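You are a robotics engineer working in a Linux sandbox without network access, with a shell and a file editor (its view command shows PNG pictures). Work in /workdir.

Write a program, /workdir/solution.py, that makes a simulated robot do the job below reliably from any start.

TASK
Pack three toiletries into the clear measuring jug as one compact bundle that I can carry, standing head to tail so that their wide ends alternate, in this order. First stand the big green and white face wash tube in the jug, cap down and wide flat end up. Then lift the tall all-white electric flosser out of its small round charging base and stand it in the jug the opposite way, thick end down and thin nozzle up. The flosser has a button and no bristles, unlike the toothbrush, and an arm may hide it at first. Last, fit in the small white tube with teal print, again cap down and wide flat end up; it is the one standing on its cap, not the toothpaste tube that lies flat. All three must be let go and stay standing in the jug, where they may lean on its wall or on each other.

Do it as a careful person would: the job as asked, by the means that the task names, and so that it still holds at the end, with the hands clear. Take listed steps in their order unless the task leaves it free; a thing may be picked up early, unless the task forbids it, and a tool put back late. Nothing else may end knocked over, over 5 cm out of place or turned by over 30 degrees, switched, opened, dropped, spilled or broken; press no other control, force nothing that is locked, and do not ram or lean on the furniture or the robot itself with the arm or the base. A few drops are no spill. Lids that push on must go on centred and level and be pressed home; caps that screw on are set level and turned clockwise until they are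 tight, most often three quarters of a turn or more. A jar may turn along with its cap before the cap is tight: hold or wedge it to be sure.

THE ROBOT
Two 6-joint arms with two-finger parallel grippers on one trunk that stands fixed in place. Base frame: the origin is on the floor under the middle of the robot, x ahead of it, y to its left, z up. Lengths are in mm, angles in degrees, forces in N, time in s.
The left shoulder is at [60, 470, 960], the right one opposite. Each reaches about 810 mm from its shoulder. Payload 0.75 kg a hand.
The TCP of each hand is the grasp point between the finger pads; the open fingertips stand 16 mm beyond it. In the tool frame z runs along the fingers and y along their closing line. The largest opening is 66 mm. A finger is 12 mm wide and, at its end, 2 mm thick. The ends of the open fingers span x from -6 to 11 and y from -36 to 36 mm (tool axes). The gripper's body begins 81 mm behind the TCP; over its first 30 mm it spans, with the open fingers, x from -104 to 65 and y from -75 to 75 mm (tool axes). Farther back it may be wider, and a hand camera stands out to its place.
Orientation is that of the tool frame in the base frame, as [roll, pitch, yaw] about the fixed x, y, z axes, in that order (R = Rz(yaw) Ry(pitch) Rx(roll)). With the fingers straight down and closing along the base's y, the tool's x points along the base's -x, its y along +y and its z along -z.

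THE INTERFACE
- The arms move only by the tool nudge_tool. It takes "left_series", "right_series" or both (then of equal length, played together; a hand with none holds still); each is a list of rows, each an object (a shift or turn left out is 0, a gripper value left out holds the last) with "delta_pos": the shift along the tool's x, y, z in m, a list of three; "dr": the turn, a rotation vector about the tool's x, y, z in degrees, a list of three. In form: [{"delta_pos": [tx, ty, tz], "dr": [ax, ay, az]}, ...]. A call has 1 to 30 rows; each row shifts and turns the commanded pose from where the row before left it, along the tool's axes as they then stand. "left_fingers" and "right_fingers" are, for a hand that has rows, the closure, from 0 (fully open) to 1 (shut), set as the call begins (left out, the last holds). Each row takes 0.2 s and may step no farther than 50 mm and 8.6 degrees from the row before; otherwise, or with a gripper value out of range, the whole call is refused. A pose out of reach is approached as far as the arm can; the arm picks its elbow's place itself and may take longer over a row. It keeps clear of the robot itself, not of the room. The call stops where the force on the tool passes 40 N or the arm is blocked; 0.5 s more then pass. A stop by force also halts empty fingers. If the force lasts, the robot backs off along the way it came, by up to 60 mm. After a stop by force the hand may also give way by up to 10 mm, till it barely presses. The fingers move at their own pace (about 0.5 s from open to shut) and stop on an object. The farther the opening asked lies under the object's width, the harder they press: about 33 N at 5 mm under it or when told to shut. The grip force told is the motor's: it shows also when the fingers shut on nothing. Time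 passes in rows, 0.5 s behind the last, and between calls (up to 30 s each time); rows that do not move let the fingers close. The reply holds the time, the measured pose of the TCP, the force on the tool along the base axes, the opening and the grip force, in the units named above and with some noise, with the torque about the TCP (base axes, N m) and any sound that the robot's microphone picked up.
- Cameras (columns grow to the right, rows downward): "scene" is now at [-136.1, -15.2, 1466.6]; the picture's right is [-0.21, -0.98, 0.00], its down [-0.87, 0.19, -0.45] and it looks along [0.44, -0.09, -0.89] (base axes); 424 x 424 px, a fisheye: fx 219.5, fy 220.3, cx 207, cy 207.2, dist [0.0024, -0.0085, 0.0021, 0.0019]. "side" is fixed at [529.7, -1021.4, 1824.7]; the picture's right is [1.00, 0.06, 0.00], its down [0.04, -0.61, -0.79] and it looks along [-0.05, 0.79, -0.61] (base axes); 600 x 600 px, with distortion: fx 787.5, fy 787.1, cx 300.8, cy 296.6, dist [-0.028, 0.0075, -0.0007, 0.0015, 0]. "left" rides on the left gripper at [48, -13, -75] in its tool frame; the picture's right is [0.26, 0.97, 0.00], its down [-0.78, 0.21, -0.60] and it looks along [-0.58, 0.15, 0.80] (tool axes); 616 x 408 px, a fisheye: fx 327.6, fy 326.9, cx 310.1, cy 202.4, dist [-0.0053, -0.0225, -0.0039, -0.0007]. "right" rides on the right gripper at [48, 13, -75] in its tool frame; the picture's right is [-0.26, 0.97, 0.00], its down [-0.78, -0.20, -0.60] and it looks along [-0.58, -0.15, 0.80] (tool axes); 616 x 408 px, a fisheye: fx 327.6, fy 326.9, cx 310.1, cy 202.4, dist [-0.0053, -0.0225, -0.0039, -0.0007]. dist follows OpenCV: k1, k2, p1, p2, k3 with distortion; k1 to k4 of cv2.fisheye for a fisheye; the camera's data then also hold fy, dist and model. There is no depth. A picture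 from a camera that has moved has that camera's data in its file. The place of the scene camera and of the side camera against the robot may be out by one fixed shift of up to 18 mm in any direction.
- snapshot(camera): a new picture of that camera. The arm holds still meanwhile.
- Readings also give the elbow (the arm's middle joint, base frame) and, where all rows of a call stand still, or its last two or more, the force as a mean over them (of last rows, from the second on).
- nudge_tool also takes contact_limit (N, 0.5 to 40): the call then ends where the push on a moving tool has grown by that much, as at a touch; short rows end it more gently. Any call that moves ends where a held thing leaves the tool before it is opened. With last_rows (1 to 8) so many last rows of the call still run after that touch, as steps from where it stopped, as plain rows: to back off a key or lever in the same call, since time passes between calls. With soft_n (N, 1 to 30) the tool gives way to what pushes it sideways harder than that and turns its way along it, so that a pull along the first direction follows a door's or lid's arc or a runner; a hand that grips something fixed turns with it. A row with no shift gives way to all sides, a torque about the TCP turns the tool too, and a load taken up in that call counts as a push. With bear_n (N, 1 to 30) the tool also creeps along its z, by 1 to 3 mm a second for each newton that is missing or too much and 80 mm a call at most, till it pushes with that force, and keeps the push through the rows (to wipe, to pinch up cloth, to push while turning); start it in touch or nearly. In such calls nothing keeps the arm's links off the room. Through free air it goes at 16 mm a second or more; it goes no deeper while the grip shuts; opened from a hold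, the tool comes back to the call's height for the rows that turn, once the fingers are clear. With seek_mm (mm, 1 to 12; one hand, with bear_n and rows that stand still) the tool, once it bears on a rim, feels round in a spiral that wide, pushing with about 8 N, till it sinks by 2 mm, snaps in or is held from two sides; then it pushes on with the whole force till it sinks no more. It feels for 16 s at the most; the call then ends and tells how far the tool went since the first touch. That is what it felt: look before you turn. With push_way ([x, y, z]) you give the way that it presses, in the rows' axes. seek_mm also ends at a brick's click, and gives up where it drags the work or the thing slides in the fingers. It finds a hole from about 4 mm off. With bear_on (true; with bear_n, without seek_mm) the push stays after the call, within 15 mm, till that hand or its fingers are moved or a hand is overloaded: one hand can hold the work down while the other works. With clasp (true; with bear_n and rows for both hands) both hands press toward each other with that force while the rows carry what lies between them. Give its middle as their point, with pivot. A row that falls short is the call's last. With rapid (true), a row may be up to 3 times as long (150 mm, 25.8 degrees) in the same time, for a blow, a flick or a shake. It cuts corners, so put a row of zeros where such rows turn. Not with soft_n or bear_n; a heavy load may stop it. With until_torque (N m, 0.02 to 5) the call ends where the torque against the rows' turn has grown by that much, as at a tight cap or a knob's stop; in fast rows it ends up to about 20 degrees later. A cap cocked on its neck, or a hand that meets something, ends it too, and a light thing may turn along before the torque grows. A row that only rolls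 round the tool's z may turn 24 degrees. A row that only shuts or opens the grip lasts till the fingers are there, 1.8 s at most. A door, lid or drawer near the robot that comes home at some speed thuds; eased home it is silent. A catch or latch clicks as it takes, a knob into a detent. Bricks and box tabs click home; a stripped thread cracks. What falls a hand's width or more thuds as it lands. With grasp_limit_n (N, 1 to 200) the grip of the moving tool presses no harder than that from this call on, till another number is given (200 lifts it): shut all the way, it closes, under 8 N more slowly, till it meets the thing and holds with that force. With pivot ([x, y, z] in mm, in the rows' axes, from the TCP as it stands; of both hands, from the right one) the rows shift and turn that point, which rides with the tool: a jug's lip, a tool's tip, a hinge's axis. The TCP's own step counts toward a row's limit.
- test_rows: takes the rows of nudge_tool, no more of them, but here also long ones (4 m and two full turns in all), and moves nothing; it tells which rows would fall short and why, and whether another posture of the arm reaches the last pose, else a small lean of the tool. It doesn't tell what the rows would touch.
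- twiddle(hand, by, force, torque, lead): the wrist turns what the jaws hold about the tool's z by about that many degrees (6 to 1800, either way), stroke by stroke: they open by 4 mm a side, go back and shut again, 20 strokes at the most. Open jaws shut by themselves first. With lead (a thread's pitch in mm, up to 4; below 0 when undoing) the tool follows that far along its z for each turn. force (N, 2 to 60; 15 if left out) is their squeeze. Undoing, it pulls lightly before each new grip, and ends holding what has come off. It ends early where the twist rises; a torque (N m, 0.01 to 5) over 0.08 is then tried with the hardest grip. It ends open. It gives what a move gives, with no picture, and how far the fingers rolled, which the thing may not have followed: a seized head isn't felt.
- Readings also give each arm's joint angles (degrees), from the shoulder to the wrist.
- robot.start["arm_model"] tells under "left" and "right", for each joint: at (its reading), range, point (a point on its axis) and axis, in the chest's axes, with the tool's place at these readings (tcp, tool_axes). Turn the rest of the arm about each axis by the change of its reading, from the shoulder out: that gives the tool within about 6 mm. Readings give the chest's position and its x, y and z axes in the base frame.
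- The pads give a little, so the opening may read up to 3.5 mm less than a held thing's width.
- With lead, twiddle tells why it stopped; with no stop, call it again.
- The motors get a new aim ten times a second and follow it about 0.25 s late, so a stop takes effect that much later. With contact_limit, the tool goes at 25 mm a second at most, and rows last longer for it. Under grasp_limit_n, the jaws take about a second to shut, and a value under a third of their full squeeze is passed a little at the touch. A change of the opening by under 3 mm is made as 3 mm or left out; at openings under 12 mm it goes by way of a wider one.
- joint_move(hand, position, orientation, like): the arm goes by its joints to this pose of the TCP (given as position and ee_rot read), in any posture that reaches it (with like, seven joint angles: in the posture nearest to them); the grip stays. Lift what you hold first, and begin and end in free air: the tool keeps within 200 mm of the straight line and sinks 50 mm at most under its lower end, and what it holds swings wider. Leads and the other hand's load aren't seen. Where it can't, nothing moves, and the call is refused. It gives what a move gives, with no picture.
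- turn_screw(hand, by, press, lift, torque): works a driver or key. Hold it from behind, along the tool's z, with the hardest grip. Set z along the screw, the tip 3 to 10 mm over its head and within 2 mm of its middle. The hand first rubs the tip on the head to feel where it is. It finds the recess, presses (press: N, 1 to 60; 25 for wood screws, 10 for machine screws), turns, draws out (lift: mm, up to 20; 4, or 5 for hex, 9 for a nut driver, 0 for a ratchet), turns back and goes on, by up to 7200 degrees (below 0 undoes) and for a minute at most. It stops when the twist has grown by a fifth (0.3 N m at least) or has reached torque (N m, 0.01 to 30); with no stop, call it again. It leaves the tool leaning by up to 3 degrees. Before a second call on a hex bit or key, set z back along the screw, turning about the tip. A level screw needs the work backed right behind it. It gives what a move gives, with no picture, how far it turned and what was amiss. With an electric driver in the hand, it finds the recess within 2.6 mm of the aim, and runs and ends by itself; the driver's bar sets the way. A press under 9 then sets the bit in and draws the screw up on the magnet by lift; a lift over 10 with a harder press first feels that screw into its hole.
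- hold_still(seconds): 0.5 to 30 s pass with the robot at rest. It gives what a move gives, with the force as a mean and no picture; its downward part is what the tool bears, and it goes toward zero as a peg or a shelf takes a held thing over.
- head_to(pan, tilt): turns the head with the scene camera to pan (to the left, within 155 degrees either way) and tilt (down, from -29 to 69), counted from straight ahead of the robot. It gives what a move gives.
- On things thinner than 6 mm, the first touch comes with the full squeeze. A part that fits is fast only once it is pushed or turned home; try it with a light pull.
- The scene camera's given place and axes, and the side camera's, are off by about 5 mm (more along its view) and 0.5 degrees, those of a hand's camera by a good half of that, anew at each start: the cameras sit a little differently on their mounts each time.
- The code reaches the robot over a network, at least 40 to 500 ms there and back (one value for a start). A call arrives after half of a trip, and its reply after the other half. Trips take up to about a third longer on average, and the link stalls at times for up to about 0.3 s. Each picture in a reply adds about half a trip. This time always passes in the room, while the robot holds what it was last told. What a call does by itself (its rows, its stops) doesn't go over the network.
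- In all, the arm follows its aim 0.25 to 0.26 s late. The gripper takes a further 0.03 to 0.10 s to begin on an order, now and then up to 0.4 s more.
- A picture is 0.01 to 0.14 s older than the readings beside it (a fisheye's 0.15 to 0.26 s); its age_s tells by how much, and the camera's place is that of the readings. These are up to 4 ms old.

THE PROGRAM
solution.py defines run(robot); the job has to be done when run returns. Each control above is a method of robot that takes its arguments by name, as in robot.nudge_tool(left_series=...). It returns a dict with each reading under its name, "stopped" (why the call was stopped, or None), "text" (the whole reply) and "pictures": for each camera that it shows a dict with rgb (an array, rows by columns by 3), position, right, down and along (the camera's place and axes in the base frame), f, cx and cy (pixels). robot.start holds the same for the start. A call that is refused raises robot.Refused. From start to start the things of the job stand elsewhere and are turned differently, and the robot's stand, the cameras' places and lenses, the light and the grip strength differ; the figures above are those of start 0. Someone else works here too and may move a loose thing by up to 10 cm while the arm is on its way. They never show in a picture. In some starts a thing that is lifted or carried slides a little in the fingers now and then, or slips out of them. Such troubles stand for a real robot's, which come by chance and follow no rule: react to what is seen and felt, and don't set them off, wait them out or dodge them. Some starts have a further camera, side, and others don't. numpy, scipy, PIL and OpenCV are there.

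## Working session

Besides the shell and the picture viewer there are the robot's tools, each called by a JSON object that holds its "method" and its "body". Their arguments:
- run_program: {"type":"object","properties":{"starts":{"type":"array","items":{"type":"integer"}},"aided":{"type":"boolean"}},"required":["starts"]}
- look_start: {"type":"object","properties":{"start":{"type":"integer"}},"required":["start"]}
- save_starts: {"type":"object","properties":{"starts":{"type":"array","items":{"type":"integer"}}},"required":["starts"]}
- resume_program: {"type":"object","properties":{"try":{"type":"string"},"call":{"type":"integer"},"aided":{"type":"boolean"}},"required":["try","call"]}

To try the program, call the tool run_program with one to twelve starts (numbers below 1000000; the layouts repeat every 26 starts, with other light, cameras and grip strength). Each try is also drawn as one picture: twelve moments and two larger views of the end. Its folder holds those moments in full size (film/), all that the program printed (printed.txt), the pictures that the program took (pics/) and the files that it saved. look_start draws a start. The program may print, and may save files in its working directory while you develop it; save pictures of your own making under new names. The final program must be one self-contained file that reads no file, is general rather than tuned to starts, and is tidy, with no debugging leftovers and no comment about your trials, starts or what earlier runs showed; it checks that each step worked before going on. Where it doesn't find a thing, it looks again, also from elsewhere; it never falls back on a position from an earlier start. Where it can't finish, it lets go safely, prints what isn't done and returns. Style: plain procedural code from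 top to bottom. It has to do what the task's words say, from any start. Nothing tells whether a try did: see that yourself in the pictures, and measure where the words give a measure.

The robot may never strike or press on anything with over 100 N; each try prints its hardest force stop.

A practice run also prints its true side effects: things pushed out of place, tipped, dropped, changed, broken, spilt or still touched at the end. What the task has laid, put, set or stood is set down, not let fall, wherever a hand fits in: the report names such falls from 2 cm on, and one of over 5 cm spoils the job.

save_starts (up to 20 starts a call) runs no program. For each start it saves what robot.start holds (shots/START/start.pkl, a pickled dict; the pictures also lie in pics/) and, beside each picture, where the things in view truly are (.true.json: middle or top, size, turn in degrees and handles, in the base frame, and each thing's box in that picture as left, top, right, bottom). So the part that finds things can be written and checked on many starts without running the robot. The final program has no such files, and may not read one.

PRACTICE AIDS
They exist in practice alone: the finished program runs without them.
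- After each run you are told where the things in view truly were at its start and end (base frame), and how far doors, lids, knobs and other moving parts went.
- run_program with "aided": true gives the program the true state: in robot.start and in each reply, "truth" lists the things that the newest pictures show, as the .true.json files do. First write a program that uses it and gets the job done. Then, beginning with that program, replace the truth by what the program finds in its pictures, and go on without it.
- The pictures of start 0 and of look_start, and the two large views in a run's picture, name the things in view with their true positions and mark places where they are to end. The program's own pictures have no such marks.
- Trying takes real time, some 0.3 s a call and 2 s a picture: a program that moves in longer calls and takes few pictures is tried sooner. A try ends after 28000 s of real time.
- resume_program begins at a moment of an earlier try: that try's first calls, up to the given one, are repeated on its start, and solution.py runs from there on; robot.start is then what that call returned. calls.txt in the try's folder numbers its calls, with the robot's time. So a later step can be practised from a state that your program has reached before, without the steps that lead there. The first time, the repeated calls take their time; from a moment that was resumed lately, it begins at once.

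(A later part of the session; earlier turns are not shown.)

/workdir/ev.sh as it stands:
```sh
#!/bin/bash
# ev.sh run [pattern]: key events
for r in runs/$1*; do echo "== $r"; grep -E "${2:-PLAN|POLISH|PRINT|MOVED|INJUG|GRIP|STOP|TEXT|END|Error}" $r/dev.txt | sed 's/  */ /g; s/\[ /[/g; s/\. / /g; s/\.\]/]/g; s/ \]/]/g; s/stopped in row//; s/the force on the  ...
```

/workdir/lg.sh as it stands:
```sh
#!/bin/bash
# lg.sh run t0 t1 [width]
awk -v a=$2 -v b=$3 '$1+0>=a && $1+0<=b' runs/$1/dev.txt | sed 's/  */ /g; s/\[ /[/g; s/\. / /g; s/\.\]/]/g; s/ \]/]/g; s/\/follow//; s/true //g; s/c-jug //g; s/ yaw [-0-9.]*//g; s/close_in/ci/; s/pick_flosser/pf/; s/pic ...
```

{"method": "run_program", "body": {"starts": [52,53,54,55,56,57,58,59,60]}}

```text
start 52: the program ran to its end; ended at 634 s after 222 calls; force stops 0; side effects: none; picture: runs/025_start52/film.png
truly, at the start (base frame, mm): face wash tube middle [416.0, 7.0, 970.0], turned -170.0 degrees; jug top [378.0, -138.0, 904.0], turned -84.0 degrees; power flosser middle [778.0, 316.0, 1036.0], turned -78.0 degrees; muscle gel tube middle [410.0, -314.0, 956.0], turned 122.0 degrees; measuring jug middle [380.0, -153.0, 972.0], turned -84.0 degrees; hairbrush middle [444.0, 172.0, 930.0], turned -7.0 degrees; white face cloth middle [479.0, 190.0, 907.0], its own corners [[336.0, 98.0, 905.0], [340.0, 102.0, 910.0], [639.0, 136.0, 908.0], [636.0, 139.0, 903.0]], 50% lying open; box clasp middle [602.0, -52.0, 944.0], turned to -0.0 degrees (shut 0.0, open 80.0); bandage box middle [628.0, -220.0, 951.0], turned -90.0 degrees; wrapped bandage middle [633.0, -219.0, 944.0], its own corners [[591.0, -204.0, 902.0], [591.0, -234.0, 902.0], [662.0, -234.0, 996.0], [662.0, -204.0, 996.0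]], 68% lying open; wrapped bandage middle [639.0, -221.0, 949.0], its own corners [[602.0, -206.0, 902.0], [602.0, -236.0, 902.0], [665.0, -236.0, 1004.0], [665.0, -206.0, 1004.0]], 60% lying open; wrapped bandage middle [645.0, -219.0, 954.0], its own corners [[614.0, -204.0, 902.0], [614.0, -234.0, 902.0], [667.0, -234.0, 1010.0], [667.0, -204.0, 1010.0]], 49% lying open; wrapped bandage middle [649.0, -221.0, 957.0], its own corners [[622.0, -206.0, 902.0], [622.0, -236.0, 902.0], [668.0, -236.0, 1014.0], [668.0, -206.0, 1014.0]], 45% lying open
truly, at the end (base frame, mm): face wash tube middle [384.0, -106.0, 974.0], turned -68.0 degrees; jug top [378.0, -133.0, 904.0], turned -82.0 degrees; power flosser middle [388.0, -157.0, 1023.0], turned -135.0 degrees; muscle gel tube middle [353.0, -131.0, 960.0], turned 175.0 degrees; flosser button middle [378.0, -147.0, 1026.0], slid to -0.0 (shut 0.0, open 2.0); measuring jug middle [380.0, -147.0, 972.0], turned -82.0 degrees; white face cloth middle [479.0, 190.0, 907.0], its own corners [[336.0, 98.0, 905.0], [340.0, 102.0, 910.0], [639.0, 136.0, 908.0], [636.0, 139.0, 903.0]], 50% lying open; hairbrush middle [444.0, 172.0, 930.0], turned -7.0 degrees
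truly, parts that move: box clasp turns from 0 (shut) to 80 (open) degrees: -0 at the start, -0 to -0 on the way, -0 at the end; top vanity drawer slides from 0 (shut) to 380 (open) mm: 0 at the start, 0 to 0 on the way, 0 at the end; mirror light knob turns from 0 (shut) to 90 (open) degrees: 0 at the start, 0 to 0 on the way, 0 at the end; lighted mirror head turns from -10 (shut) to 32 (open) degrees: 29.6 at the start, 29.6 to 29.6 on the way, 29.6 at the end; flosser button slides from 0 (shut) to 2 (open) mm: -0 at the start, -0 to -0 on the way, -0 at the end; soap pump slides from 0 (shut) to 12 (open) mm: -0 at the start, -0 to -0 on the way, -0 at the end; corner tap lever turns from 0 (shut) to 24 (open) degrees: -0 at the start, -0 to -0 on the way, -0 at the end; white mirror head turns from -15 (shut) to 35 (open) degrees: 17.1 at the start, 17.1 to 17.1 on the way, 17.1 at the end
Setback with the face wash: the jug is no longer where it was
Setback with the flosser: the fingers have closed to 0.0 mm, which isn't a grip on it
Setback with the flosser: something was in its way into the jug
All three stand in the jug.

start 53: the program ran to its end; ended at 406 s after 123 calls; force stops 0; side effects: none; picture: runs/025_start53/film.png
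truly, at the start (base frame, mm): face wash tube middle [423.0, 55.0, 970.0], turned -137.0 degrees; jug top [475.0, -133.0, 904.0], turned -76.0 degrees; power flosser middle [778.0, 316.0, 1036.0], turned -78.0 degrees; muscle gel tube middle [354.0, -123.0, 956.0], turned 62.0 degrees; hairbrush middle [444.0, 172.0, 930.0], turned -7.0 degrees; white face cloth middle [479.0, 191.0, 907.0], its own corners [[336.0, 98.0, 905.0], [340.0, 102.0, 910.0], [639.0, 136.0, 908.0], [636.0, 139.0, 903.0]], 50% lying open; measuring jug middle [478.0, -147.0, 972.0], turned -76.0 degrees
truly, at the end (base frame, mm): face wash tube middle [410.0, -43.0, 913.0], turned 166.0 degrees; jug top [475.0, -133.0, 904.0], turned -76.0 degrees; power flosser middle [778.0, 316.0, 1036.0], turned -78.0 degrees; muscle gel tube middle [354.0, -123.0, 956.0], turned 62.0 degrees; white face cloth middle [479.0, 191.0, 907.0], its own corners [[336.0, 98.0, 905.0], [340.0, 102.0, 910.0], [639.0, 136.0, 908.0], [636.0, 139.0, 903.0]], 50% lying open; measuring jug middle [479.0, -147.0, 972.0], turned -76.0 degrees; hairbrush middle [444.0, 172.0, 930.0], turned -7.0 degrees
truly, parts that move: box clasp turns from 0 (shut) to 80 (open) degrees: -0 at the start, -0 to -0 on the way, -0 at the end; top vanity drawer slides from 0 (shut) to 380 (open) mm: 0 at the start, 0 to 0 on the way, 0 at the end; mirror light knob turns from 0 (shut) to 90 (open) degrees: 0 at the start, 0 to 0 on the way, 0 at the end; lighted mirror head turns from -10 (shut) to 32 (open) degrees: 29.6 at the start, 29.6 to 29.6 on the way, 29.6 at the end; soap pump slides from 0 (shut) to 12 (open) mm: -0 at the start, -0 to -0 on the way, -0 at the end; corner tap lever turns from 0 (shut) to 24 (open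) degrees: -0 at the start, -0 to -0 on the way, -0 at the end; flosser button slides from 0 (shut) to 2 (open) mm: -0 at the start, -0 to -0 on the way, -0 at the end; white mirror head turns from -15 (shut) to 35 (open) degrees: 17.1 at the start, 17.1 to 17.1 on the way, 17.1 at the end
Setback with the face wash: it has slipped out of the fingers
Setback with the face wash: it lies where the fingers can't get at it
Setback with the face wash: it lies where the fingers can't get at it
Setback with the face wash: it lies where the fingers can't get at it
Setback with the face wash: it lies where the fingers can't get at it
Stopping: too many setbacks with the face wash
Not packed: face wash, flosser, small tube

start 54: the program ran to its end; ended at 383 s after 134 calls; force stops 0; side effects: none; picture: runs/025_start54/film.png
truly, at the start (base frame, mm): face wash tube middle [330.0, -20.0, 970.0], turned -90.0 degrees; power flosser middle [728.0, 266.0, 1036.0], turned -78.0 degrees; muscle gel tube middle [448.0, -271.0, 956.0], turned 45.0 degrees; measuring jug middle [444.0, -129.0, 972.0], turned -79.0 degrees; hairbrush middle [394.0, 122.0, 930.0], turned -7.0 degrees; white face cloth middle [429.0, 140.0, 907.0], its own corners [[286.0, 48.0, 905.0], [290.0, 52.0, 910.0], [589.0, 86.0, 908.0], [586.0, 89.0, 903.0]], 50% lying open; box clasp middle [552.0, -102.0, 944.0], turned to -0.0 degrees (shut 0.0, open 80.0); bandage box middle [578.0, -270.0, 951.0], turned -90.0 degrees; tub lid middle [657.0, -154.0, 1038.0], turned -72.0 degrees; wrapped bandage middle [583.0, -269.0, 944.0], its own corners [[541.0, -254.0, 902.0], [541.0, -284.0, 902.0], [612.0, -284.0, 996.0], [612.0, -254.0, 996.0]], 68% lying open; wrapped bandage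 middle [589.0, -271.0, 949.0], its own corners [[552.0, -256.0, 902.0], [552.0, -286.0, 902.0], [615.0, -286.0, 1004.0], [615.0, -256.0, 1004.0]], 60% lying open; jewelry box lid middle [634.0, -101.0, 973.0], turned to -0.0 degrees (shut 0.0, open 92.0); wrapped bandage middle [595.0, -269.0, 954.0], its own corners [[564.0, -254.0, 902.0], [564.0, -284.0, 902.0], [617.0, -284.0, 1010.0], [617.0, -254.0, 1010.0]], 49% lying open; mirror light knob middle [631.0, 142.0, 955.0], turned to 0.0 degrees (shut 0.0, open 90.0); wrapped bandage middle [599.0, -271.0, 957.0], its own corners [[572.0, -256.0, 902.0], [572.0, -286.0, 902.0], [618.0, -286.0, 1014.0], [618.0, -256.0, 1014.0]], 45% lying open; wrapped bandage middle [601.0, -269.0, 958.0], its own corners [[579.0, -254.0, 902.0], [579.0, -284.0, 902.0], [619.0, -284.0, 1017.0], [619.0, -254.0, 1017.0]], 42% lying open
truly, at the end (base frame, mm): face wash tube middle [421.0, -102.0, 974.0], turned -137.0 degrees; jug top [441.0, -115.0, 904.0], turned -79.0 degrees; power flosser middle [465.0, -98.0, 1023.0], turned -109.0 degrees; muscle gel tube middle [448.0, -138.0, 960.0], turned 9.0 degrees; bandage box middle [578.0, -270.0, 951.0], turned -90.0 degrees; measuring jug middle [444.0, -129.0, 972.0], turned -79.0 degrees; flosser button middle [452.0, -94.0, 1026.0], slid to -0.0 (shut 0.0, open 2.0); wrapped bandage middle [583.0, -269.0, 944.0], its own corners [[541.0, -254.0, 902.0], [541.0, -284.0, 902.0], [612.0, -284.0, 996.0], [612.0, -254.0, 996.0]], 68% lying open; wrapped bandage middle [589.0, -271.0, 949.0], its own corners [[552.0, -256.0, 902.0], [552.0, -286.0, 902.0], [615.0, -286.0, 1004.0], [615.0, -256.0, 1004.0]], 60% lying open; wrapped bandage middle [595.0, -269.0, 954.0], its own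 corners [[564.0, -254.0, 902.0], [564.0, -284.0, 902.0], [617.0, -284.0, 1010.0], [617.0, -254.0, 1010.0]], 49% lying open; wrapped bandage middle [599.0, -271.0, 957.0], its own corners [[572.0, -256.0, 902.0], [572.0, -286.0, 902.0], [618.0, -286.0, 1014.0], [618.0, -256.0, 1014.0]], 45% lying open; wrapped bandage middle [601.0, -269.0, 958.0], its own corners [[579.0, -254.0, 902.0], [579.0, -284.0, 902.0], [619.0, -284.0, 1017.0], [619.0, -254.0, 1017.0]], 42% lying open; white face cloth middle [429.0, 140.0, 907.0], its own corners [[286.0, 48.0, 905.0], [290.0, 52.0, 910.0], [589.0, 86.0, 908.0], [586.0, 89.0, 903.0]], 50% lying open; hairbrush middle [394.0, 122.0, 930.0], turned -7.0 degrees
truly, parts that move: box clasp turns from 0 (shut) to 80 (open) degrees: -0 at the start, -0 to -0 on the way, -0 at the end; jewelry box lid turns from 0 (shut) to 92 (open) degrees: -0 at the start, -0 to -0 on the way, -0 at the end; mirror light knob turns from 0 (shut) to 90 (open) degrees: 0 at the start, 0 to 0 on the way, 0 at the end; lighted mirror head turns from -10 (shut) to 32 (open) degrees: 29.6 at the start, 29.6 to 29.6 on the way, 29.6 at the end; white mirror head turns from -15 (shut) to 35 (open) degrees: 17.1 at the start, 17.1 to 17.1 on the way, 17.1 at the end; top vanity drawer slides from 0 (shut) to 380 (open) mm: 0 at the start, 0 to 0 on the way, 0 at the end; flosser button slides from 0 (shut) to 2 (open) mm: -0 at the start, -0 to -0 on the way, -0 at the end; soap pump slides from 0 (shut) to 12 (open) mm: -0 at the start, -0 to -0 on the way, -0 at the end
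All three stand in the jug.

start 55: the program ran to its end; ended at 1506 s after 449 calls; force stops 0; side effects: antiseptic on the floor; picture: runs/025_start55/film.png
truly, at the start (base frame, mm): face wash tube middle [386.0, 174.0, 970.0], turned 178.0 degrees; jug top [437.0, 22.0, 904.0], turned -170.0 degrees; power flosser middle [778.0, 466.0, 1036.0], turned -78.0 degrees; muscle gel tube middle [312.0, -162.0, 956.0], turned -47.0 degrees; hairbrush middle [444.0, 322.0, 930.0], turned -7.0 degrees; white face cloth middle [479.0, 341.0, 907.0], its own corners [[336.0, 248.0, 905.0], [340.0, 252.0, 910.0], [639.0, 286.0, 908.0], [636.0, 289.0, 903.0]], 50% lying open; measuring jug middle [423.0, 19.0, 972.0], turned -170.0 degrees; box clasp middle [602.0, 98.0, 944.0], turned to -0.0 degrees (shut 0.0, open 80.0); mirror light knob middle [681.0, 342.0, 955.0], turned to 0.0 degrees (shut 0.0, open 90.0); lighted mirror head middle [727.0, 329.0, 1282.0], turned to 29.6 degrees (shut -10.0, open 32.0)
truly, at the end (base frame, mm): face wash tube middle [416.0, 6.0, 974.0], turned 105.0 degrees; jug top [437.0, 22.0, 904.0], turned -170.0 degrees; power flosser middle [432.0, 49.0, 1023.0], turned -137.0 degrees; muscle gel tube middle [-91.0, -377.0, 9.0], turned 46.0 degrees; hairbrush middle [444.0, 322.0, 930.0], turned -7.0 degrees; white face cloth middle [479.0, 341.0, 907.0], its own corners [[336.0, 248.0, 905.0], [340.0, 252.0, 910.0], [639.0, 286.0, 908.0], [636.0, 289.0, 903.0]], 50% lying open; flosser button middle [422.0, 60.0, 1026.0], slid to -0.0 (shut 0.0, open 2.0)
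truly, parts that move: box clasp turns from 0 (shut) to 80 (open) degrees: -0 at the start, -0 to -0 on the way, -0 at the end; mirror light knob turns from 0 (shut) to 90 (open) degrees: 0 at the start, 0 to 0 on the way, 0 at the end; lighted mirror head turns from -10 (shut) to 32 (open) degrees: 29.6 at the start, 29.6 to 29.6 on the way, 29.6 at the end; jewelry box lid turns from 0 (shut) to 92 (open) degrees: -0 at the start, -0 to -0 on the way, -0 at the end; flosser button slides from 0 (shut) to 2 (open) mm: -0 at the start, -0 to -0 on the way, -0 at the end; main tap lever turns from 0 (shut) to 24 (open) degrees: -0 at the start, -0 to -0 on the way, -0 at the end; top vanity drawer slides from 0 (shut) to 380 (open) mm: 0 at the start, 0 to 0 on the way, 0 at the end; white mirror head turns from -15 (shut) to 35 (open) degrees: 17.1 at the start, 17.1 to 17.1 on the way, 17.1 at the end
Setback with the face wash: it has slipped out of the fingers
Setback with the small tube: it has slipped out of the fingers
Setback with the small tube: the small tube can't be found on the counter
Setback with the small tube: the small tube can't be found on the counter
Setback with the small tube: the small tube can't be found on the counter
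Setback with the small tube: the small tube can't be found on the counter
Stopping: too many setbacks with the small tube
Not packed: small tube

start 56: the program ran to its end; ended at 333 s after 138 calls; force stops 1, the hardest at 40 N; side effects: none; picture: runs/025_start56/film.png
truly, at the start (base frame, mm): face wash tube middle [405.0, 39.0, 970.0], turned 119.0 degrees; jug top [470.0, -101.0, 904.0], turned 16.0 degrees; power flosser middle [778.0, 316.0, 1036.0], turned -78.0 degrees; muscle gel tube middle [440.0, -294.0, 956.0], turned -138.0 degrees; measuring jug middle [484.0, -97.0, 972.0], turned 16.0 degrees; hairbrush middle [444.0, 172.0, 930.0], turned -7.0 degrees; white face cloth middle [479.0, 190.0, 907.0], its own corners [[336.0, 98.0, 905.0], [340.0, 102.0, 910.0], [639.0, 136.0, 908.0], [636.0, 139.0, 903.0]], 50% lying open; box clasp middle [602.0, -52.0, 944.0], turned to -0.0 degrees (shut 0.0, open 80.0); bandage box middle [628.0, -220.0, 951.0], turned -90.0 degrees; wrapped bandage middle [633.0, -219.0, 944.0], its own corners [[591.0, -204.0, 902.0], [591.0, -234.0, 902.0], [662.0, -234.0, 996.0], [662.0, -204.0, 996.0]], 68% lying open; wrapped bandage middle [639.0, -221.0, 949.0], its own corners [[602.0, -206.0, 902.0], [602.0, -236.0, 902.0], [665.0, -236.0, 1004.0], [665.0, -206.0, 1004.0]], 60% lying open; wrapped bandage middle [645.0, -219.0, 954.0], its own corners [[614.0, -204.0, 902.0], [614.0, -234.0, 902.0], [667.0, -234.0, 1010.0], [667.0, -204.0, 1010.0]], 49% lying open; wrapped bandage middle [649.0, -221.0, 957.0], its own corners [[622.0, -206.0, 902.0], [622.0, -236.0, 902.0], [668.0, -236.0, 1014.0], [668.0, -206.0, 1014.0]], 45% lying open
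truly, at the end (base frame, mm): face wash tube middle [475.0, -81.0, 974.0], turned 140.0 degrees; jug top [470.0, -101.0, 904.0], turned 16.0 degrees; power flosser middle [485.0, -121.0, 1023.0], turned -124.0 degrees; muscle gel tube middle [438.0, -106.0, 960.0], turned -161.0 degrees; flosser button middle [473.0, -113.0, 1026.0], slid to -0.0 (shut 0.0, open 2.0); white face cloth middle [479.0, 190.0, 907.0], its own corners [[336.0, 98.0, 905.0], [340.0, 102.0, 910.0], [639.0, 136.0, 908.0], [636.0, 139.0, 903.0]], 50% lying open; hairbrush middle [444.0, 172.0, 930.0], turned -7.0 degrees
truly, parts that move: box clasp turns from 0 (shut) to 80 (open) degrees: -0 at the start, -0 to -0 on the way, -0 at the end; top vanity drawer slides from 0 (shut) to 380 (open) mm: 0 at the start, 0 to 0 on the way, 0 at the end; mirror light knob turns from 0 (shut) to 90 (open) degrees: 0 at the start, 0 to 0 on the way, 0 at the end; lighted mirror head turns from -10 (shut) to 32 (open) degrees: 29.6 at the start, 29.6 to 29.6 on the way, 29.6 at the end; flosser button slides from 0 (shut) to 2 (open) mm: -0 at the start, -0 to -0 on the way, -0 at the end; soap pump slides from 0 (shut) to 12 (open) mm: -0 at the start, -0 to -0 on the way, -0 at the end; corner tap lever turns from 0 (shut) to 24 (open) degrees: -0 at the start, -0 to -0 on the way, -0 at the end; white mirror head turns from -15 (shut) to 35 (open) degrees: 17.1 at the start, 17.1 to 17.1 on the way, 17.1 at the end
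All three stand in the jug.

start 57: the program ran to its end; ended at 377 s after 145 calls; force stops 2, the hardest at 40 N; side effects: none; picture: runs/025_start57/film.png
truly, at the start (base frame, mm): face wash tube middle [405.0, 0.0, 970.0], turned 168.0 degrees; jug top [450.0, -143.0, 904.0], turned -125.0 degrees; power flosser middle [778.0, 316.0, 1036.0], turned -78.0 degrees; muscle gel tube middle [465.0, -301.0, 956.0], turned 107.0 degrees; measuring jug middle [442.0, -155.0, 972.0], turned -125.0 degrees; hairbrush middle [444.0, 172.0, 930.0], turned -7.0 degrees; white face cloth middle [479.0, 190.0, 907.0], its own corners [[336.0, 98.0, 905.0], [340.0, 102.0, 910.0], [639.0, 136.0, 908.0], [636.0, 139.0, 903.0]], 50% lying open; box clasp middle [602.0, -52.0, 944.0], turned to -0.0 degrees (shut 0.0, open 80.0); bandage box middle [628.0, -220.0, 951.0], turned -90.0 degrees; wrapped bandage middle [633.0, -219.0, 944.0], its own corners [[591.0, -204.0, 902.0], [591.0, -234.0, 902.0], [662.0, -234.0, 996.0], [662.0, -204.0, 996.0]], 68% lying open; wrapped bandage middle [639.0, -221.0, 949.0], its own corners [[602.0, -206.0, 902.0], [602.0, -236.0, 902.0], [665.0, -236.0, 1004.0], [665.0, -206.0, 1004.0]], 60% lying open; wrapped bandage middle [645.0, -219.0, 954.0], its own corners [[614.0, -204.0, 902.0], [614.0, -234.0, 902.0], [667.0, -234.0, 1010.0], [667.0, -204.0, 1010.0]], 49% lying open; wrapped bandage middle [649.0, -221.0, 957.0], its own corners [[622.0, -206.0, 902.0], [622.0, -236.0, 902.0], [668.0, -236.0, 1014.0], [668.0, -206.0, 1014.0]], 45% lying open
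truly, at the end (base frame, mm): face wash tube middle [439.0, -163.0, 974.0], turned 176.0 degrees; jug top [449.0, -143.0, 904.0], turned -126.0 degrees; power flosser middle [476.0, -138.0, 1023.0], turned -124.0 degrees; muscle gel tube middle [440.0, -125.0, 960.0], turned 25.0 degrees; flosser button middle [464.0, -130.0, 1026.0], slid to -0.0 (shut 0.0, open 2.0); measuring jug middle [441.0, -155.0, 972.0], turned -126.0 degrees; white face cloth middle [479.0, 190.0, 907.0], its own corners [[336.0, 98.0, 905.0], [340.0, 102.0, 910.0], [639.0, 136.0, 908.0], [636.0, 139.0, 903.0]], 50% lying open; hairbrush middle [444.0, 172.0, 930.0], turned -7.0 degrees
truly, parts that move: box clasp turns from 0 (shut) to 80 (open) degrees: -0 at the start, -0 to -0 on the way, -0 at the end; top vanity drawer slides from 0 (shut) to 380 (open) mm: 0 at the start, 0 to 0 on the way, 0 at the end; mirror light knob turns from 0 (shut) to 90 (open) degrees: 0 at the start, 0 to 0 on the way, 0 at the end; lighted mirror head turns from -10 (shut) to 32 (open) degrees: 29.6 at the start, 29.6 to 29.6 on the way, 29.6 at the end; flosser button slides from 0 (shut) to 2 (open) mm: -0 at the start, -0 to -0 on the way, -0 at the end; soap pump slides from 0 (shut) to 12 (open) mm: -0 at the start, -0 to -0 on the way, -0 at the end; corner tap lever turns from 0 (shut) to 24 (open) degrees: -0 at the start, -0 to -0 on the way, -0 at the end; white mirror head turns from -15 (shut) to 35 (open) degrees: 17.1 at the start, 17.1 to 17.1 on the way, 17.1 at the end
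All three stand in the jug.

start 58: the program ran to its end; ended at 332 s after 132 calls; force stops 0; side effects: none; picture: runs/025_start58/film.png
truly, at the start (base frame, mm): face wash tube middle [372.0, -10.0, 970.0], turned -48.0 degrees; jug top [302.0, -209.0, 904.0], turned 86.0 degrees; power flosser middle [728.0, 266.0, 1036.0], turned -78.0 degrees; muscle gel tube middle [434.0, -266.0, 956.0], turned 93.0 degrees; measuring jug middle [303.0, -194.0, 972.0], turned 86.0 degrees; box clasp middle [552.0, -102.0, 944.0], turned to -0.0 degrees (shut 0.0, open 80.0); bandage box middle [578.0, -270.0, 951.0], turned -90.0 degrees; wrapped bandage middle [583.0, -269.0, 944.0], its own corners [[541.0, -254.0, 902.0], [541.0, -284.0, 902.0], [612.0, -284.0, 996.0], [612.0, -254.0, 996.0]], 68% lying open; wrapped bandage middle [589.0, -271.0, 949.0], its own corners [[552.0, -256.0, 902.0], [552.0, -286.0, 902.0], [615.0, -286.0, 1004.0], [615.0, -256.0, 1004.0]], 60% lying open; wrapped bandage middle [595.0, -269.0, 954.0], its own corners [[564.0, -254.0, 902.0], [564.0, -284.0, 902.0], [617.0, -284.0, 1010.0], [617.0, -254.0, 1010.0]], 49% lying open; wrapped bandage middle [599.0, -271.0, 957.0], its own corners [[572.0, -256.0, 902.0], [572.0, -286.0, 902.0], [618.0, -286.0, 1014.0], [618.0, -256.0, 1014.0]], 45% lying open; wrapped bandage middle [602.0, -269.0, 958.0], its own corners [[579.0, -254.0, 902.0], [579.0, -284.0, 902.0], [619.0, -284.0, 1017.0], [619.0, -254.0, 1017.0]], 42% lying open; tub lid middle [657.0, -154.0, 1038.0], turned -72.0 degrees; body butter tub middle [657.0, -154.0, 1012.0], turned -72.0 degrees; jewelry box lid middle [634.0, -101.0, 973.0], turned to -0.0 degrees (shut 0.0, open 92.0); hairbrush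 middle [394.0, 122.0, 930.0], turned -7.0 degrees
truly, at the end (base frame, mm): face wash tube middle [323.0, -206.0, 974.0], turned -127.0 degrees; jug top [302.0, -207.0, 904.0], turned 83.0 degrees; power flosser middle [281.0, -220.0, 1023.0], turned -145.0 degrees; muscle gel tube middle [297.0, -181.0, 960.0], turned 112.0 degrees; flosser button middle [273.0, -208.0, 1026.0], slid to -0.0 (shut 0.0, open 2.0); measuring jug middle [303.0, -192.0, 972.0], turned 83.0 degrees; bandage box middle [578.0, -270.0, 951.0], turned -90.0 degrees; wrapped bandage middle [583.0, -269.0, 944.0], its own corners [[541.0, -254.0, 902.0], [541.0, -284.0, 902.0], [612.0, -284.0, 996.0], [612.0, -254.0, 996.0]], 68% lying open; wrapped bandage middle [589.0, -271.0, 949.0], its own corners [[552.0, -256.0, 902.0], [552.0, -286.0, 902.0], [615.0, -286.0, 1004.0], [615.0, -256.0, 1004.0]], 60% lying open; wrapped bandage middle [595.0, -269.0, 954.0], its own corners [[564.0, -254.0, 902.0], [564.0, -284.0, 902.0], [617.0, -284.0, 1010.0], [617.0, -254.0, 1010.0]], 49% lying open; wrapped bandage middle [599.0, -271.0, 957.0], its own corners [[572.0, -256.0, 902.0], [572.0, -286.0, 902.0], [618.0, -286.0, 1014.0], [618.0, -256.0, 1014.0]], 45% lying open; wrapped bandage middle [602.0, -269.0, 958.0], its own corners [[579.0, -254.0, 902.0], [579.0, -284.0, 902.0], [619.0, -284.0, 1017.0], [619.0, -254.0, 1017.0]], 42% lying open; white face cloth middle [429.0, 141.0, 907.0], its own corners [[286.0, 48.0, 905.0], [290.0, 52.0, 910.0], [589.0, 86.0, 908.0], [586.0, 89.0, 903.0]], 50% lying open; hairbrush middle [394.0, 122.0, 930.0], turned -7.0 degrees
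truly, parts that move: box clasp turns from 0 (shut) to 80 (open) degrees: -0 at the start, -0 to -0 on the way, -0 at the end; jewelry box lid turns from 0 (shut) to 92 (open) degrees: -0 at the start, -0 to -0 on the way, -0 at the end; corner tap lever turns from 0 (shut) to 24 (open) degrees: -0 at the start, -0 to -0 on the way, -0 at the end; monday lid turns from 0 (shut) to 110 (open) degrees: -0 at the start, -0 to -0 on the way, -0 at the end; sunday lid turns from 0 (shut) to 110 (open) degrees: -0 at the start, -0 to -0 on the way, -0 at the end; tuesday lid turns from 0 (shut) to 110 (open) degrees: -0 at the start, -0 to -0 on the way, -0 at the end; top vanity drawer slides from 0 (shut) to 380 (open) mm: 0 at the start, 0 to 0 on the way, 0 at the end; mirror light knob turns from 0 (shut) to 90 (open) degrees: 0 at the start, 0 to 0 on the way, 0 at the end
All three stand in the jug.

start 59: the program ran to its end; ended at 862 s after 272 calls; force stops 0; side effects: none; picture: runs/025_start59/film.png
truly, at the start (base frame, mm): face wash tube middle [340.0, 14.0, 970.0], turned 119.0 degrees; jug top [417.0, -108.0, 904.0], turned -4.0 degrees; power flosser middle [728.0, 316.0, 1036.0], turned -78.0 degrees; muscle gel tube middle [341.0, -308.0, 956.0], turned 21.0 degrees; measuring jug middle [432.0, -109.0, 972.0], turned -4.0 degrees; hairbrush middle [394.0, 172.0, 930.0], turned -7.0 degrees; white face cloth middle [429.0, 190.0, 907.0], its own corners [[286.0, 98.0, 905.0], [290.0, 102.0, 910.0], [589.0, 136.0, 908.0], [586.0, 139.0, 903.0]], 50% lying open; box clasp middle [552.0, -52.0, 944.0], turned to -0.0 degrees (shut 0.0, open 80.0); bandage box middle [578.0, -220.0, 951.0], turned -90.0 degrees; wrapped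 bandage middle [583.0, -219.0, 944.0], its own corners [[541.0, -204.0, 902.0], [541.0, -234.0, 902.0], [612.0, -234.0, 996.0], [612.0, -204.0, 996.0]], 68% lying open; wrapped bandage middle [589.0, -221.0, 949.0], its own corners [[552.0, -206.0, 902.0], [552.0, -236.0, 902.0], [615.0, -236.0, 1004.0], [615.0, -206.0, 1004.0]], 60% lying open; wrapped bandage middle [595.0, -219.0, 954.0], its own corners [[564.0, -204.0, 902.0], [564.0, -234.0, 902.0], [617.0, -234.0, 1010.0], [617.0, -204.0, 1010.0]], 49% lying open; wrapped bandage middle [599.0, -221.0, 957.0], its own corners [[572.0, -206.0, 902.0], [572.0, -236.0, 902.0], [618.0, -236.0, 1014.0], [618.0, -206.0, 1014.0]], 45% lying open; wrapped bandage middle [601.0, -219.0, 958.0], its own corners [[579.0, -204.0, 902.0], [579.0, -234.0, 902.0], [619.0, -234.0, 1017.0], [619.0, -204.0, 1017.0]], 42% lying open; tub lid middle [657.0, -104.0, 1038.0], turned -72.0 degrees; jewelry box lid middle [634.0, -51.0, 973.0], turned to -0.0 degrees (shut 0.0, open 92.0)
truly, at the end (base frame, mm): face wash tube middle [410.0, -131.0, 974.0], turned 16.0 degrees; jug top [417.0, -108.0, 904.0], turned -4.0 degrees; power flosser middle [442.0, -100.0, 1023.0], turned -135.0 degrees; muscle gel tube middle [403.0, -90.0, 960.0], turned 44.0 degrees; white face cloth middle [429.0, 190.0, 907.0], its own corners [[286.0, 98.0, 905.0], [290.0, 102.0, 910.0], [589.0, 136.0, 908.0], [586.0, 139.0, 903.0]], 50% lying open; hairbrush middle [394.0, 172.0, 930.0], turned -7.0 degrees; flosser button middle [432.0, -89.0, 1026.0], slid to -0.0 (shut 0.0, open 2.0); measuring jug middle [431.0, -109.0, 972.0], turned -4.0 degrees; bandage box middle [578.0, -220.0, 951.0], turned -90.0 degrees
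truly, parts that move: box clasp turns from 0 (shut) to 80 (open) degrees: -0 at the start, -0 to -0 on the way, -0 at the end; jewelry box lid turns from 0 (shut) to 92 (open) degrees: -0 at the start, -0 to -0 on the way, -0 at the end; mirror light knob turns from 0 (shut) to 90 (open) degrees: 0 at the start, 0 to 0 on the way, 0 at the end; lighted mirror head turns from -10 (shut) to 32 (open) degrees: 29.6 at the start, 29.6 to 29.6 on the way, 29.6 at the end; top vanity drawer slides from 0 (shut) to 380 (open) mm: 0 at the start, 0 to 0 on the way, 0 at the end; flosser button slides from 0 (shut) to 2 (open) mm: -0 at the start, -0 to -0 on the way, -0 at the end; soap pump slides from 0 (shut) to 12 (open) mm: -0 at the start, -0 to -0 on the way, -0 at the end; corner tap lever turns from 0 (shut) to 24 (open) degrees: -0 at the start, -0 to -0 on the way, -0 at the end
Setback with the small tube: it has slipped out of the fingers
Setback with the small tube: the small tube can't be found on the counter
All three stand in the jug.

start 60: the program ran to its end; ended at 474 s after 171 calls; force stops 0; side effects: none; picture: runs/025_start60/film.png
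truly, at the start (base frame, mm): face wash tube middle [369.0, 102.0, 970.0], turned -163.0 degrees; jug top [434.0, -80.0, 904.0], turned -80.0 degrees; power flosser middle [728.0, 366.0, 1036.0], turned -78.0 degrees; muscle gel tube middle [310.0, -62.0, 956.0], turned -128.0 degrees; hairbrush middle [394.0, 222.0, 930.0], turned -7.0 degrees; white face cloth middle [429.0, 241.0, 907.0], its own corners [[286.0, 148.0, 905.0], [290.0, 152.0, 910.0], [589.0, 186.0, 908.0], [586.0, 189.0, 903.0]], 50% lying open; measuring jug middle [437.0, -94.0, 972.0], turned -80.0 degrees; box clasp middle [552.0, -2.0, 944.0], turned to -0.0 degrees (shut 0.0, open 80.0); mirror light knob middle [631.0, 242.0, 955.0], turned to 0.0 degrees (shut 0.0, open 90.0); lighted mirror head middle [677.0, 229.0, 1282.0], turned to 29.6 degrees (shut -10.0, open 32.0); jewelry box lid middle [634.0, -1.0, 973.0], turned to -0.0 degrees (shut 0.0, open 92.0); lighted make-up mirror middle [677.0, 229.0, 1096.0], turned -95.0 degrees; main tap lever middle [701.0, -534.0, 1010.0], turned to -0.0 degrees (shut 0.0, open 24.0); tub lid middle [657.0, -54.0, 1038.0], turned -72.0 degrees; tall pad jar lid middle [734.0, -440.0, 1081.0], turned -90.0 degrees; body butter tub middle [657.0, -54.0, 1012.0], turned -72.0 degrees
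truly, at the end (base frame, mm): face wash tube middle [419.0, -99.0, 974.0], turned 173.0 degrees; jug top [432.0, -80.0, 904.0], turned -82.0 degrees; power flosser middle [462.0, -78.0, 1023.0], turned -151.0 degrees; muscle gel tube middle [425.0, -58.0, 960.0], turned -157.0 degrees; white face cloth middle [429.0, 241.0, 907.0], its own corners [[286.0, 148.0, 905.0], [290.0, 152.0, 910.0], [589.0, 186.0, 908.0], [586.0, 189.0, 903.0]], 50% lying open; hairbrush middle [394.0, 222.0, 930.0], turned -7.0 degrees; measuring jug middle [434.0, -94.0, 972.0], turned -82.0 degrees; flosser button middle [455.0, -66.0, 1026.0], slid to -0.0 (shut 0.0, open 2.0)
truly, parts that move: box clasp turns from 0 (shut) to 80 (open) degrees: -0 at the start, -0 to -0 on the way, -0 at the end; mirror light knob turns from 0 (shut) to 90 (open) degrees: 0 at the start, 0 to 0 on the way, 0 at the end; lighted mirror head turns from -10 (shut) to 32 (open) degrees: 29.6 at the start, 29.6 to 29.6 on the way, 29.6 at the end; jewelry box lid turns from 0 (shut) to 92 (open) degrees: -0 at the start, -0 to -0 on the way, -0 at the end; main tap lever turns from 0 (shut) to 24 (open) degrees: -0 at the start, -0 to -0 on the way, -0 at the end; top vanity drawer slides from 0 (shut) to 380 (open) mm: 0 at the start, 0 to 0 on the way, 0 at the end; flosser button slides from 0 (shut) to 2 (open) mm: -0 at the start, -0 to -0 on the way, -0 at the end; soap pump slides from 0 (shut) to 12 (open) mm: -0 at the start, -0 to -0 on the way, -0 at the end
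Setback with the face wash: it has slid in the fingers
All three stand in the jug.
```

```bash
cd /workdir; cp -r src src_025; ./lg.sh 025_start53 60 200 210 | grep -v PHOTO | head -50
```

```text
 63.4 CAL True 900.0 [-2.2 0.3 -0.8 4.3 2.4 -4.2 0.1 0.2 -0.1 0.1 1.3 0] [-1 0 0 3.4 -0.4 -1 -0.3 -0.3 0 -3 -1.8 3.2]
 63.4 FIND jug True [477 -131 900] 0.53 
 63.4 FIND face wash True [423 55 900] 0.75 
 63.4 FIND flosser True [779 320 917] 0.52 
 63.4 FIND small tube True [355 -121 900] 0.70 
 63.4 PLAN 2.63
 63.4 face wash right [-6 -21 16 57 3 -5 -1 7 44 -4 127]
 63.4 flosser left [26 12 -64 19 11 -19 20 2 -13 2 184]
 63.4 small tube right [-17 22 53 71 9 -8 -4 16 58 -0 105]
 95.8 travel r [279 -449 1180 0 65] e [-1 1 0] [-0 -0 -0] F [-0 2 6] op 66.1 0.0 q [102 -7 91 9] 
 101.3 k_tube/watch_jug/look/travel l [269 73 1216 -49 62] e [1 0 -1] [0 1 -0] F [-5 18 -17] op 66.1 0.1 q [56 -12 89 19] 
 101.3 CONFIRM jug [-0.3 -0.2 0] 0.55 
 107.5 pt/look/travel r [434 -54 1087 98 63] e [2 2 -4] [-0 0 -0] F [7 7 8] op 66.1 0.1 q [36 19 94 -52] 
 107.5 CONFIRM face wash [0.9 0.5 0] 0.69 
 113.1 pt/look/travel r [402 -6 1052 71 56] e [0 -0 4] [-0 -0 0] F [3 2 6] op 66.1 0.0 q [66 10 61 -24] 
 113.1 CONFIRM face wash [0 0.4 0] 0.63 
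 119.9 pt/travel r [401 36 1073 44 57] e [-1 0 0] [0 0 0] F [-13 -22 -10] op 66.1 0.2 q [47 -12 69 16] 
 121.1 pt/grasp_as_planned/grasp r fingers 44 -> 44.1 0.0
 122.9 _tube/grasp_as_planned/grasp r [410 41 1054 44 57] e [-1 -2 -2] [-0 0 -0] F [-13 -19 -6] op 44.1 0.2 q [47 -11 67 16] 
 124.8 _tube/grasp_as_planned/grasp r [424 56 1026 44 57] e [-1 -0 -1] [-0 0 -0] F [-13 -22 -7] op 44.1 0.1 q [44 -12 66 16] 
 126.0 pt/grasp_as_planned/grasp r fingers 0 -> 11.8 28.7
 128.2 STOP  7 (right hand): the held thing left the tool; the commanded pose is now the measured one
 128.2 pt r [428 57 1068 44 56] e [2 1 1] [0 -0 -0] F [-10 -14 -10] op 0.0 20.3 q [25 -11 78 14] mine [-49.6 187.5] 941 0 | 
 128.2 PRINT Setback with the face wash: it has slipped out of the fingers
 133.4 withdraw/travel l [279 454 1181 0 65] e [-1 4 1] [0 -0 -0] F [7 -4 12] op 66.1 0.1 q [103 -7 88 10] 
 134.6 withdraw r fingers 25 -> 25.1 0.0
 137.4 withdraw r [402 31 1135 44 54] e [-1 -4 16] [-0 -2 -0] F [4 6 -3] op 25.1 0.1 q [30 -11 81 14] 
 138.6 withdraw r fingers 66 -> 66.1 0.1
 145.2 withdraw/travel r [280 -455 1181 -0 64] e [0 -5 1] [-1 -1 1] F [4 2 -3] op 66.1 0.0 q [103 -4 90 6] 
 151.5 tock/look_around/look/travel l [146 146 1178 -8 68] e [-1 2 1] [-0 0 -0] F [2 12 -12] op 66.1 0.1 q [77 -26 102 78] 
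 156.9 tock/look_around/look/travel l [274 179 1179 -61 68] e [2 3 2] [-0 -0 -0] F [-7 9 -10] op 66.1 0.1 q [82 -1 84 -5] 
 162.4 tock/look_around/look/travel l [194 -5 1155 -40 64] e [-0 -0 -2] [-0 0 0] F [-1 22 -16] op 66.1 0.1 q [54 -22 87 42] 
 168.8 ake_stock/look_around/travel l [279 452 1180 -0 65] e [-1 2 0] [-0 -0 0] F [-5 0 -8] op 66.1 0.0 q [103 -8 88 11] 
 174.1 tock/look_around/look/travel r [177 -256 1185 35 66] e [-2 -6 9] [-1 -2 0] F [-1 -6 -10] op 66.1 0.2 q [97 -17 94 35] 
 179.5 tock/look_around/look/travel r [377 -215 1181 89 67] e [0 -2 4] [0 -1 -0] F [-14 -8 -13] op 66.1 0.0 q [64 16 99 -53] 
 185.0 tock/look_around/look/travel r [289 -59 1174 66 67] e [3 -3 2] [0 -0 -0] F [-8 -15 -14] op 66.1 0.0 q [57 -2 90 -4] 
 190.4 ake_stock/look_around/travel r [280 -453 1180 0 65] e [0 -3 0] [-1 -0 0] F [8 4 6] op 66.1 0.1 q [103 -5 90 7] 
 190.4 FIND jug True [477 -130 900] 0.53 
 190.4 INJUG face wash False [-53 187] 0 -0.05 -0.0 -0.0 -0.0 -0.1 -0.0 -0.1 | 
 190.4 FIND face wash False [424 56 900] -0.05 
 190.4 EDGE 71.47 right [402.7 -68.5 919.5 59.9 31] mid [411.3 -42.7 913] -103.0
```

View /workdir/runs/025_start53/film.png

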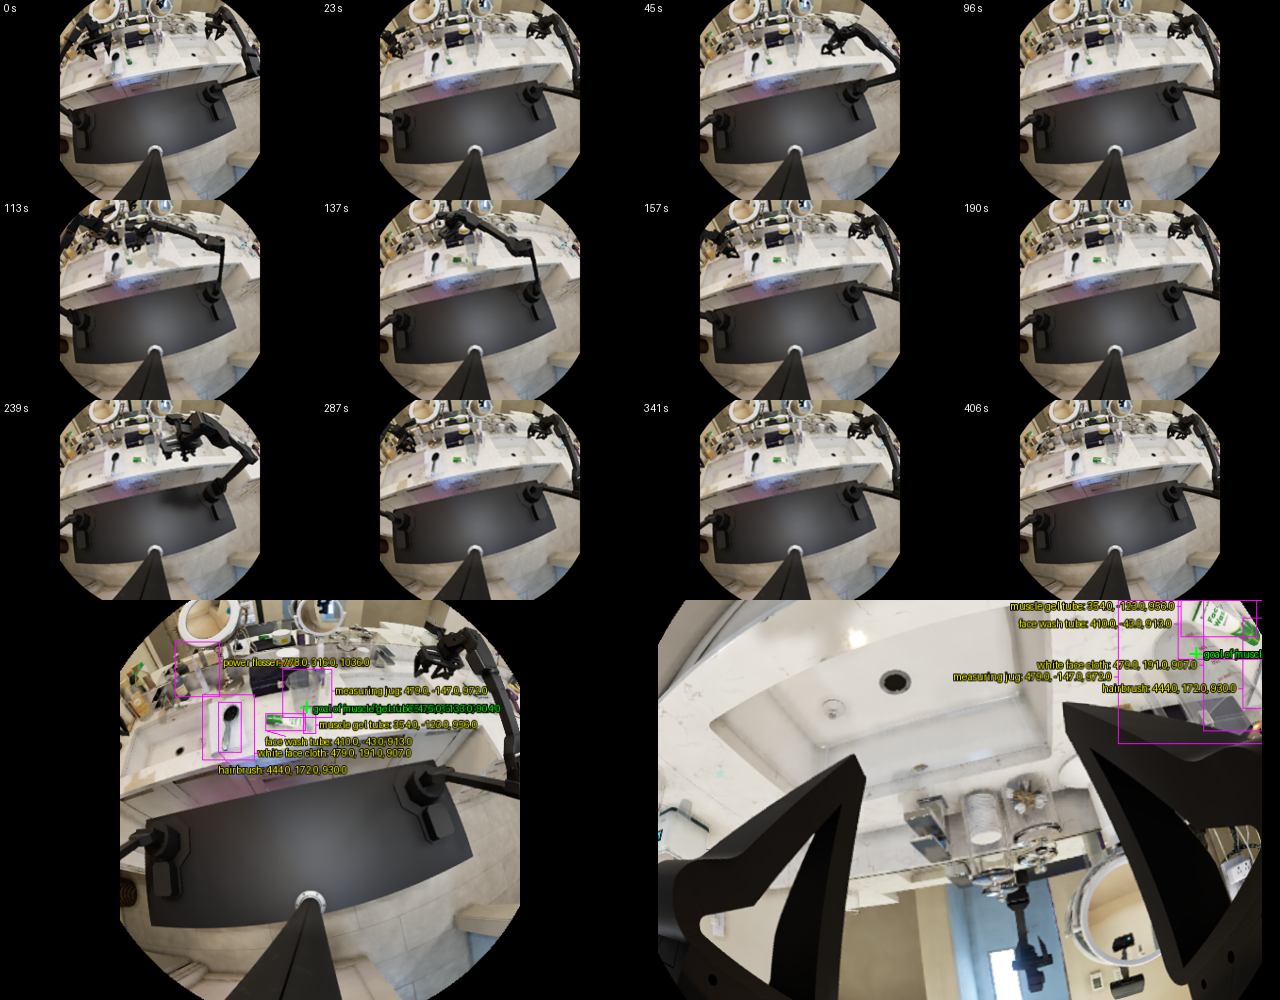

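```bash
cd /workdir && for s in 55 59; do echo == $s; grep -n -B4 -A1 "slipped" runs/025_start$s/dev.txt | sed 's/  */ /g; s/\[ /[/g; s/\. / /g; s/\.\]/]/g; s/ \]/]/g' | cut -c1-190; ./ev.sh 025_start$s "FIND|EDGE|TEXT|PLAN|PRINT" | head -32; done
```

```text
== 55
23- 133.1 _tube/grasp_as_planned/grasp l [386 179 1025 -3 65] e [0 2 -1] [-0 0 0] F [-0 -2 7] op 44.0 0.0 q [96 -20 64 50] 
24- 135.0 pick_tube/grasp_as_planned/grasp l fingers 0 -> 13.2 22.7
25- 137.7 STOP stopped in row 7 (left hand): the held thing left the tool; the commanded pose is now the measured one
26- 137.7 pick_tube l [387 178 1064 -3 65] e [0 -1 -1] [0 -0 -0] F [4 -4 5] op 0.0 16.9 q [89 -19 71 48] mine [-51.9 153.1] 939 0 | 
27: 137.7 PRINT Setback with the face wash: it has slipped out of the fingers
28- 139.9 withdraw l fingers 25 -> 25.0 0.0
--
165- 439.3 pick_tube/grasp_as_planned/grasp r fingers 0 -> 9.5 23.6
166- 441.7 TEXT .5, 50.3] heard: thud, thud stopped in row 7 (right hand): the held thing left the tool; the command
167- 441.7 STOP stopped in row 7 (right hand): the held thing left the tool; the commanded pose is now the measured one
168- 441.7 pick_tube r [312 -158 1043 137 58] e [-0 1 0] [-0 0 -0] F [4 3 3] op 0.0 17.8 q [87 28 90 -103] mine [-124.3 -184.4] 940 0 | 
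169: 441.7 PRINT Setback with the small tube: it has slipped out of the fingers
170- 447.2 withdraw/travel l [283 448 1175 0 66] e [3 -2 -5] [0 1 -0] F [2 -3 -8] op 66.0 0.0 q [103 -4 89 6] 
== runs/025_start55
 72.1 FIND jug True [438 25 901] 0.57 
 72.1 FIND face wash True [385 176 901] 0.72 
 72.1 FIND flosser True [774 469 918] 0.51 
 72.1 FIND small tube True [313 -159 901] 0.57 
 72.1 PLAN 3.28
 137.7 PRINT Setback with the face wash: it has slipped out of the fingers
 203.9 FIND jug True [438 25 901] 0.59 
 203.9 FIND face wash True [382 180 901] 0.60 
 203.9 FIND small tube True [313 -159 901] 0.50 
 203.9 PLAN 2.36
 441.7 TEXT .5, 50.3] heard: thud, thud  7 (right hand): the held thing left the tool; the command
 441.7 PRINT Setback with the small tube: it has slipped out of the fingers
 510.5 FIND jug True [437 25 901] 0.47 
 510.5 FIND small tube False [313 -160 901] -0.01 
 564.1 FIND small tube False [313 -160 901] -0.02 
 613.7 FIND small tube False [313 -160 901] -0.00 
 662.6 FIND small tube False [313 -160 901] 0.00 
 712.5 PRINT Setback with the small tube: the small tube can't be found on the counter
 771.4 FIND jug True [438 25 901] 0.49 
 771.4 FIND small tube False [313 -160 901] -0.00 
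 824.6 FIND small tube False [313 -160 901] -0.02 
 874.5 FIND small tube False [313 -160 901] -0.00 
 923.6 FIND small tube False [313 -160 901] 0.01 
 973.5 PRINT Setback with the small tube: the small tube can't be found on the counter
1031.8 FIND jug True [437 25 901] 0.49 
1031.8 FIND small tube False [313 -160 901] 0.01 
1085.3 FIND small tube False [313 -160 901] -0.02 
1135.2 FIND small tube False [313 -160 901] 0.00 
1184.1 FIND small tube False [313 -160 901] 0.00 
1234.1 PRINT Setback with the small tube: the small tube can't be found on the counter
1293.0 FIND jug True [437 25 901] 0.49 
== 59
116- 322.8 _tube/grasp_as_planned/grasp r [342 -309 1004 22 76] e [1 -2 -1] [-0 0 0] F [-0 0 6] op 44.1 0.1 q [118 -1 63 13] 
117- 324.2 pick_tube/grasp_as_planned/grasp r fingers 0 -> 8.8 22.6
118- 326.7 STOP stopped in row 7 (right hand): the held thing left the tool; the commanded pose is now the measured one
119- 326.7 pick_tube r [343 -309 1044 21 76] e [1 -0 0] [-0 0 0] F [-4 -2 -4] op 0.0 17.3 q [111 -1 71 13] mine [-74.6 -202.3] 940 0 | 
120: 326.7 PRINT Setback with the small tube: it has slipped out of the fingers
121- 332.3 withdraw/travel l [285 445 1177 0 65] e [5 -5 -3] [-1 0 0] F [2 -1 -9] op 66.1 0.1 q [103 -5 89 10] 
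== runs/025_start59
 76.4 FIND jug True [417 -107 901] 0.62 
 76.4 FIND face wash True [338 15 901] 0.73 
 76.4 FIND flosser True [727 318 918] 0.55 
 76.4 FIND small tube True [341 -307 901] 0.68 
 76.4 PLAN 2.21
 326.7 PRINT Setback with the small tube: it has slipped out of the fingers
 392.3 FIND jug True [416 -107 901] 0.48 
 392.3 FIND small tube False [341 -308 901] -0.04 
 447.3 FIND small tube False [341 -308 901] -0.02 
 498.5 FIND small tube False [341 -308 901] -0.03 
 549.0 FIND small tube False [341 -308 901] 0.00 
 549.0 EDGE 1.9 right [268.6 -373.6 922.2 -138.8 105.2] mid [275.6 -367.9 912] -148.0
 556.6 EDGE 1.99 right [272.3 -373.9 919.2 -140.3 105.2] mid [279.7 -368.2 907.4] -149.0
 700.2 PRINT Setback with the small tube: the small tube can't be found on the counter
 760.7 FIND jug True [416 -107 901] 0.50 
 760.7 FIND small tube True [346 -301 901] 0.68 
 760.7 PLAN 1.5
 862.1 PRINT All three stand in the jug.
```

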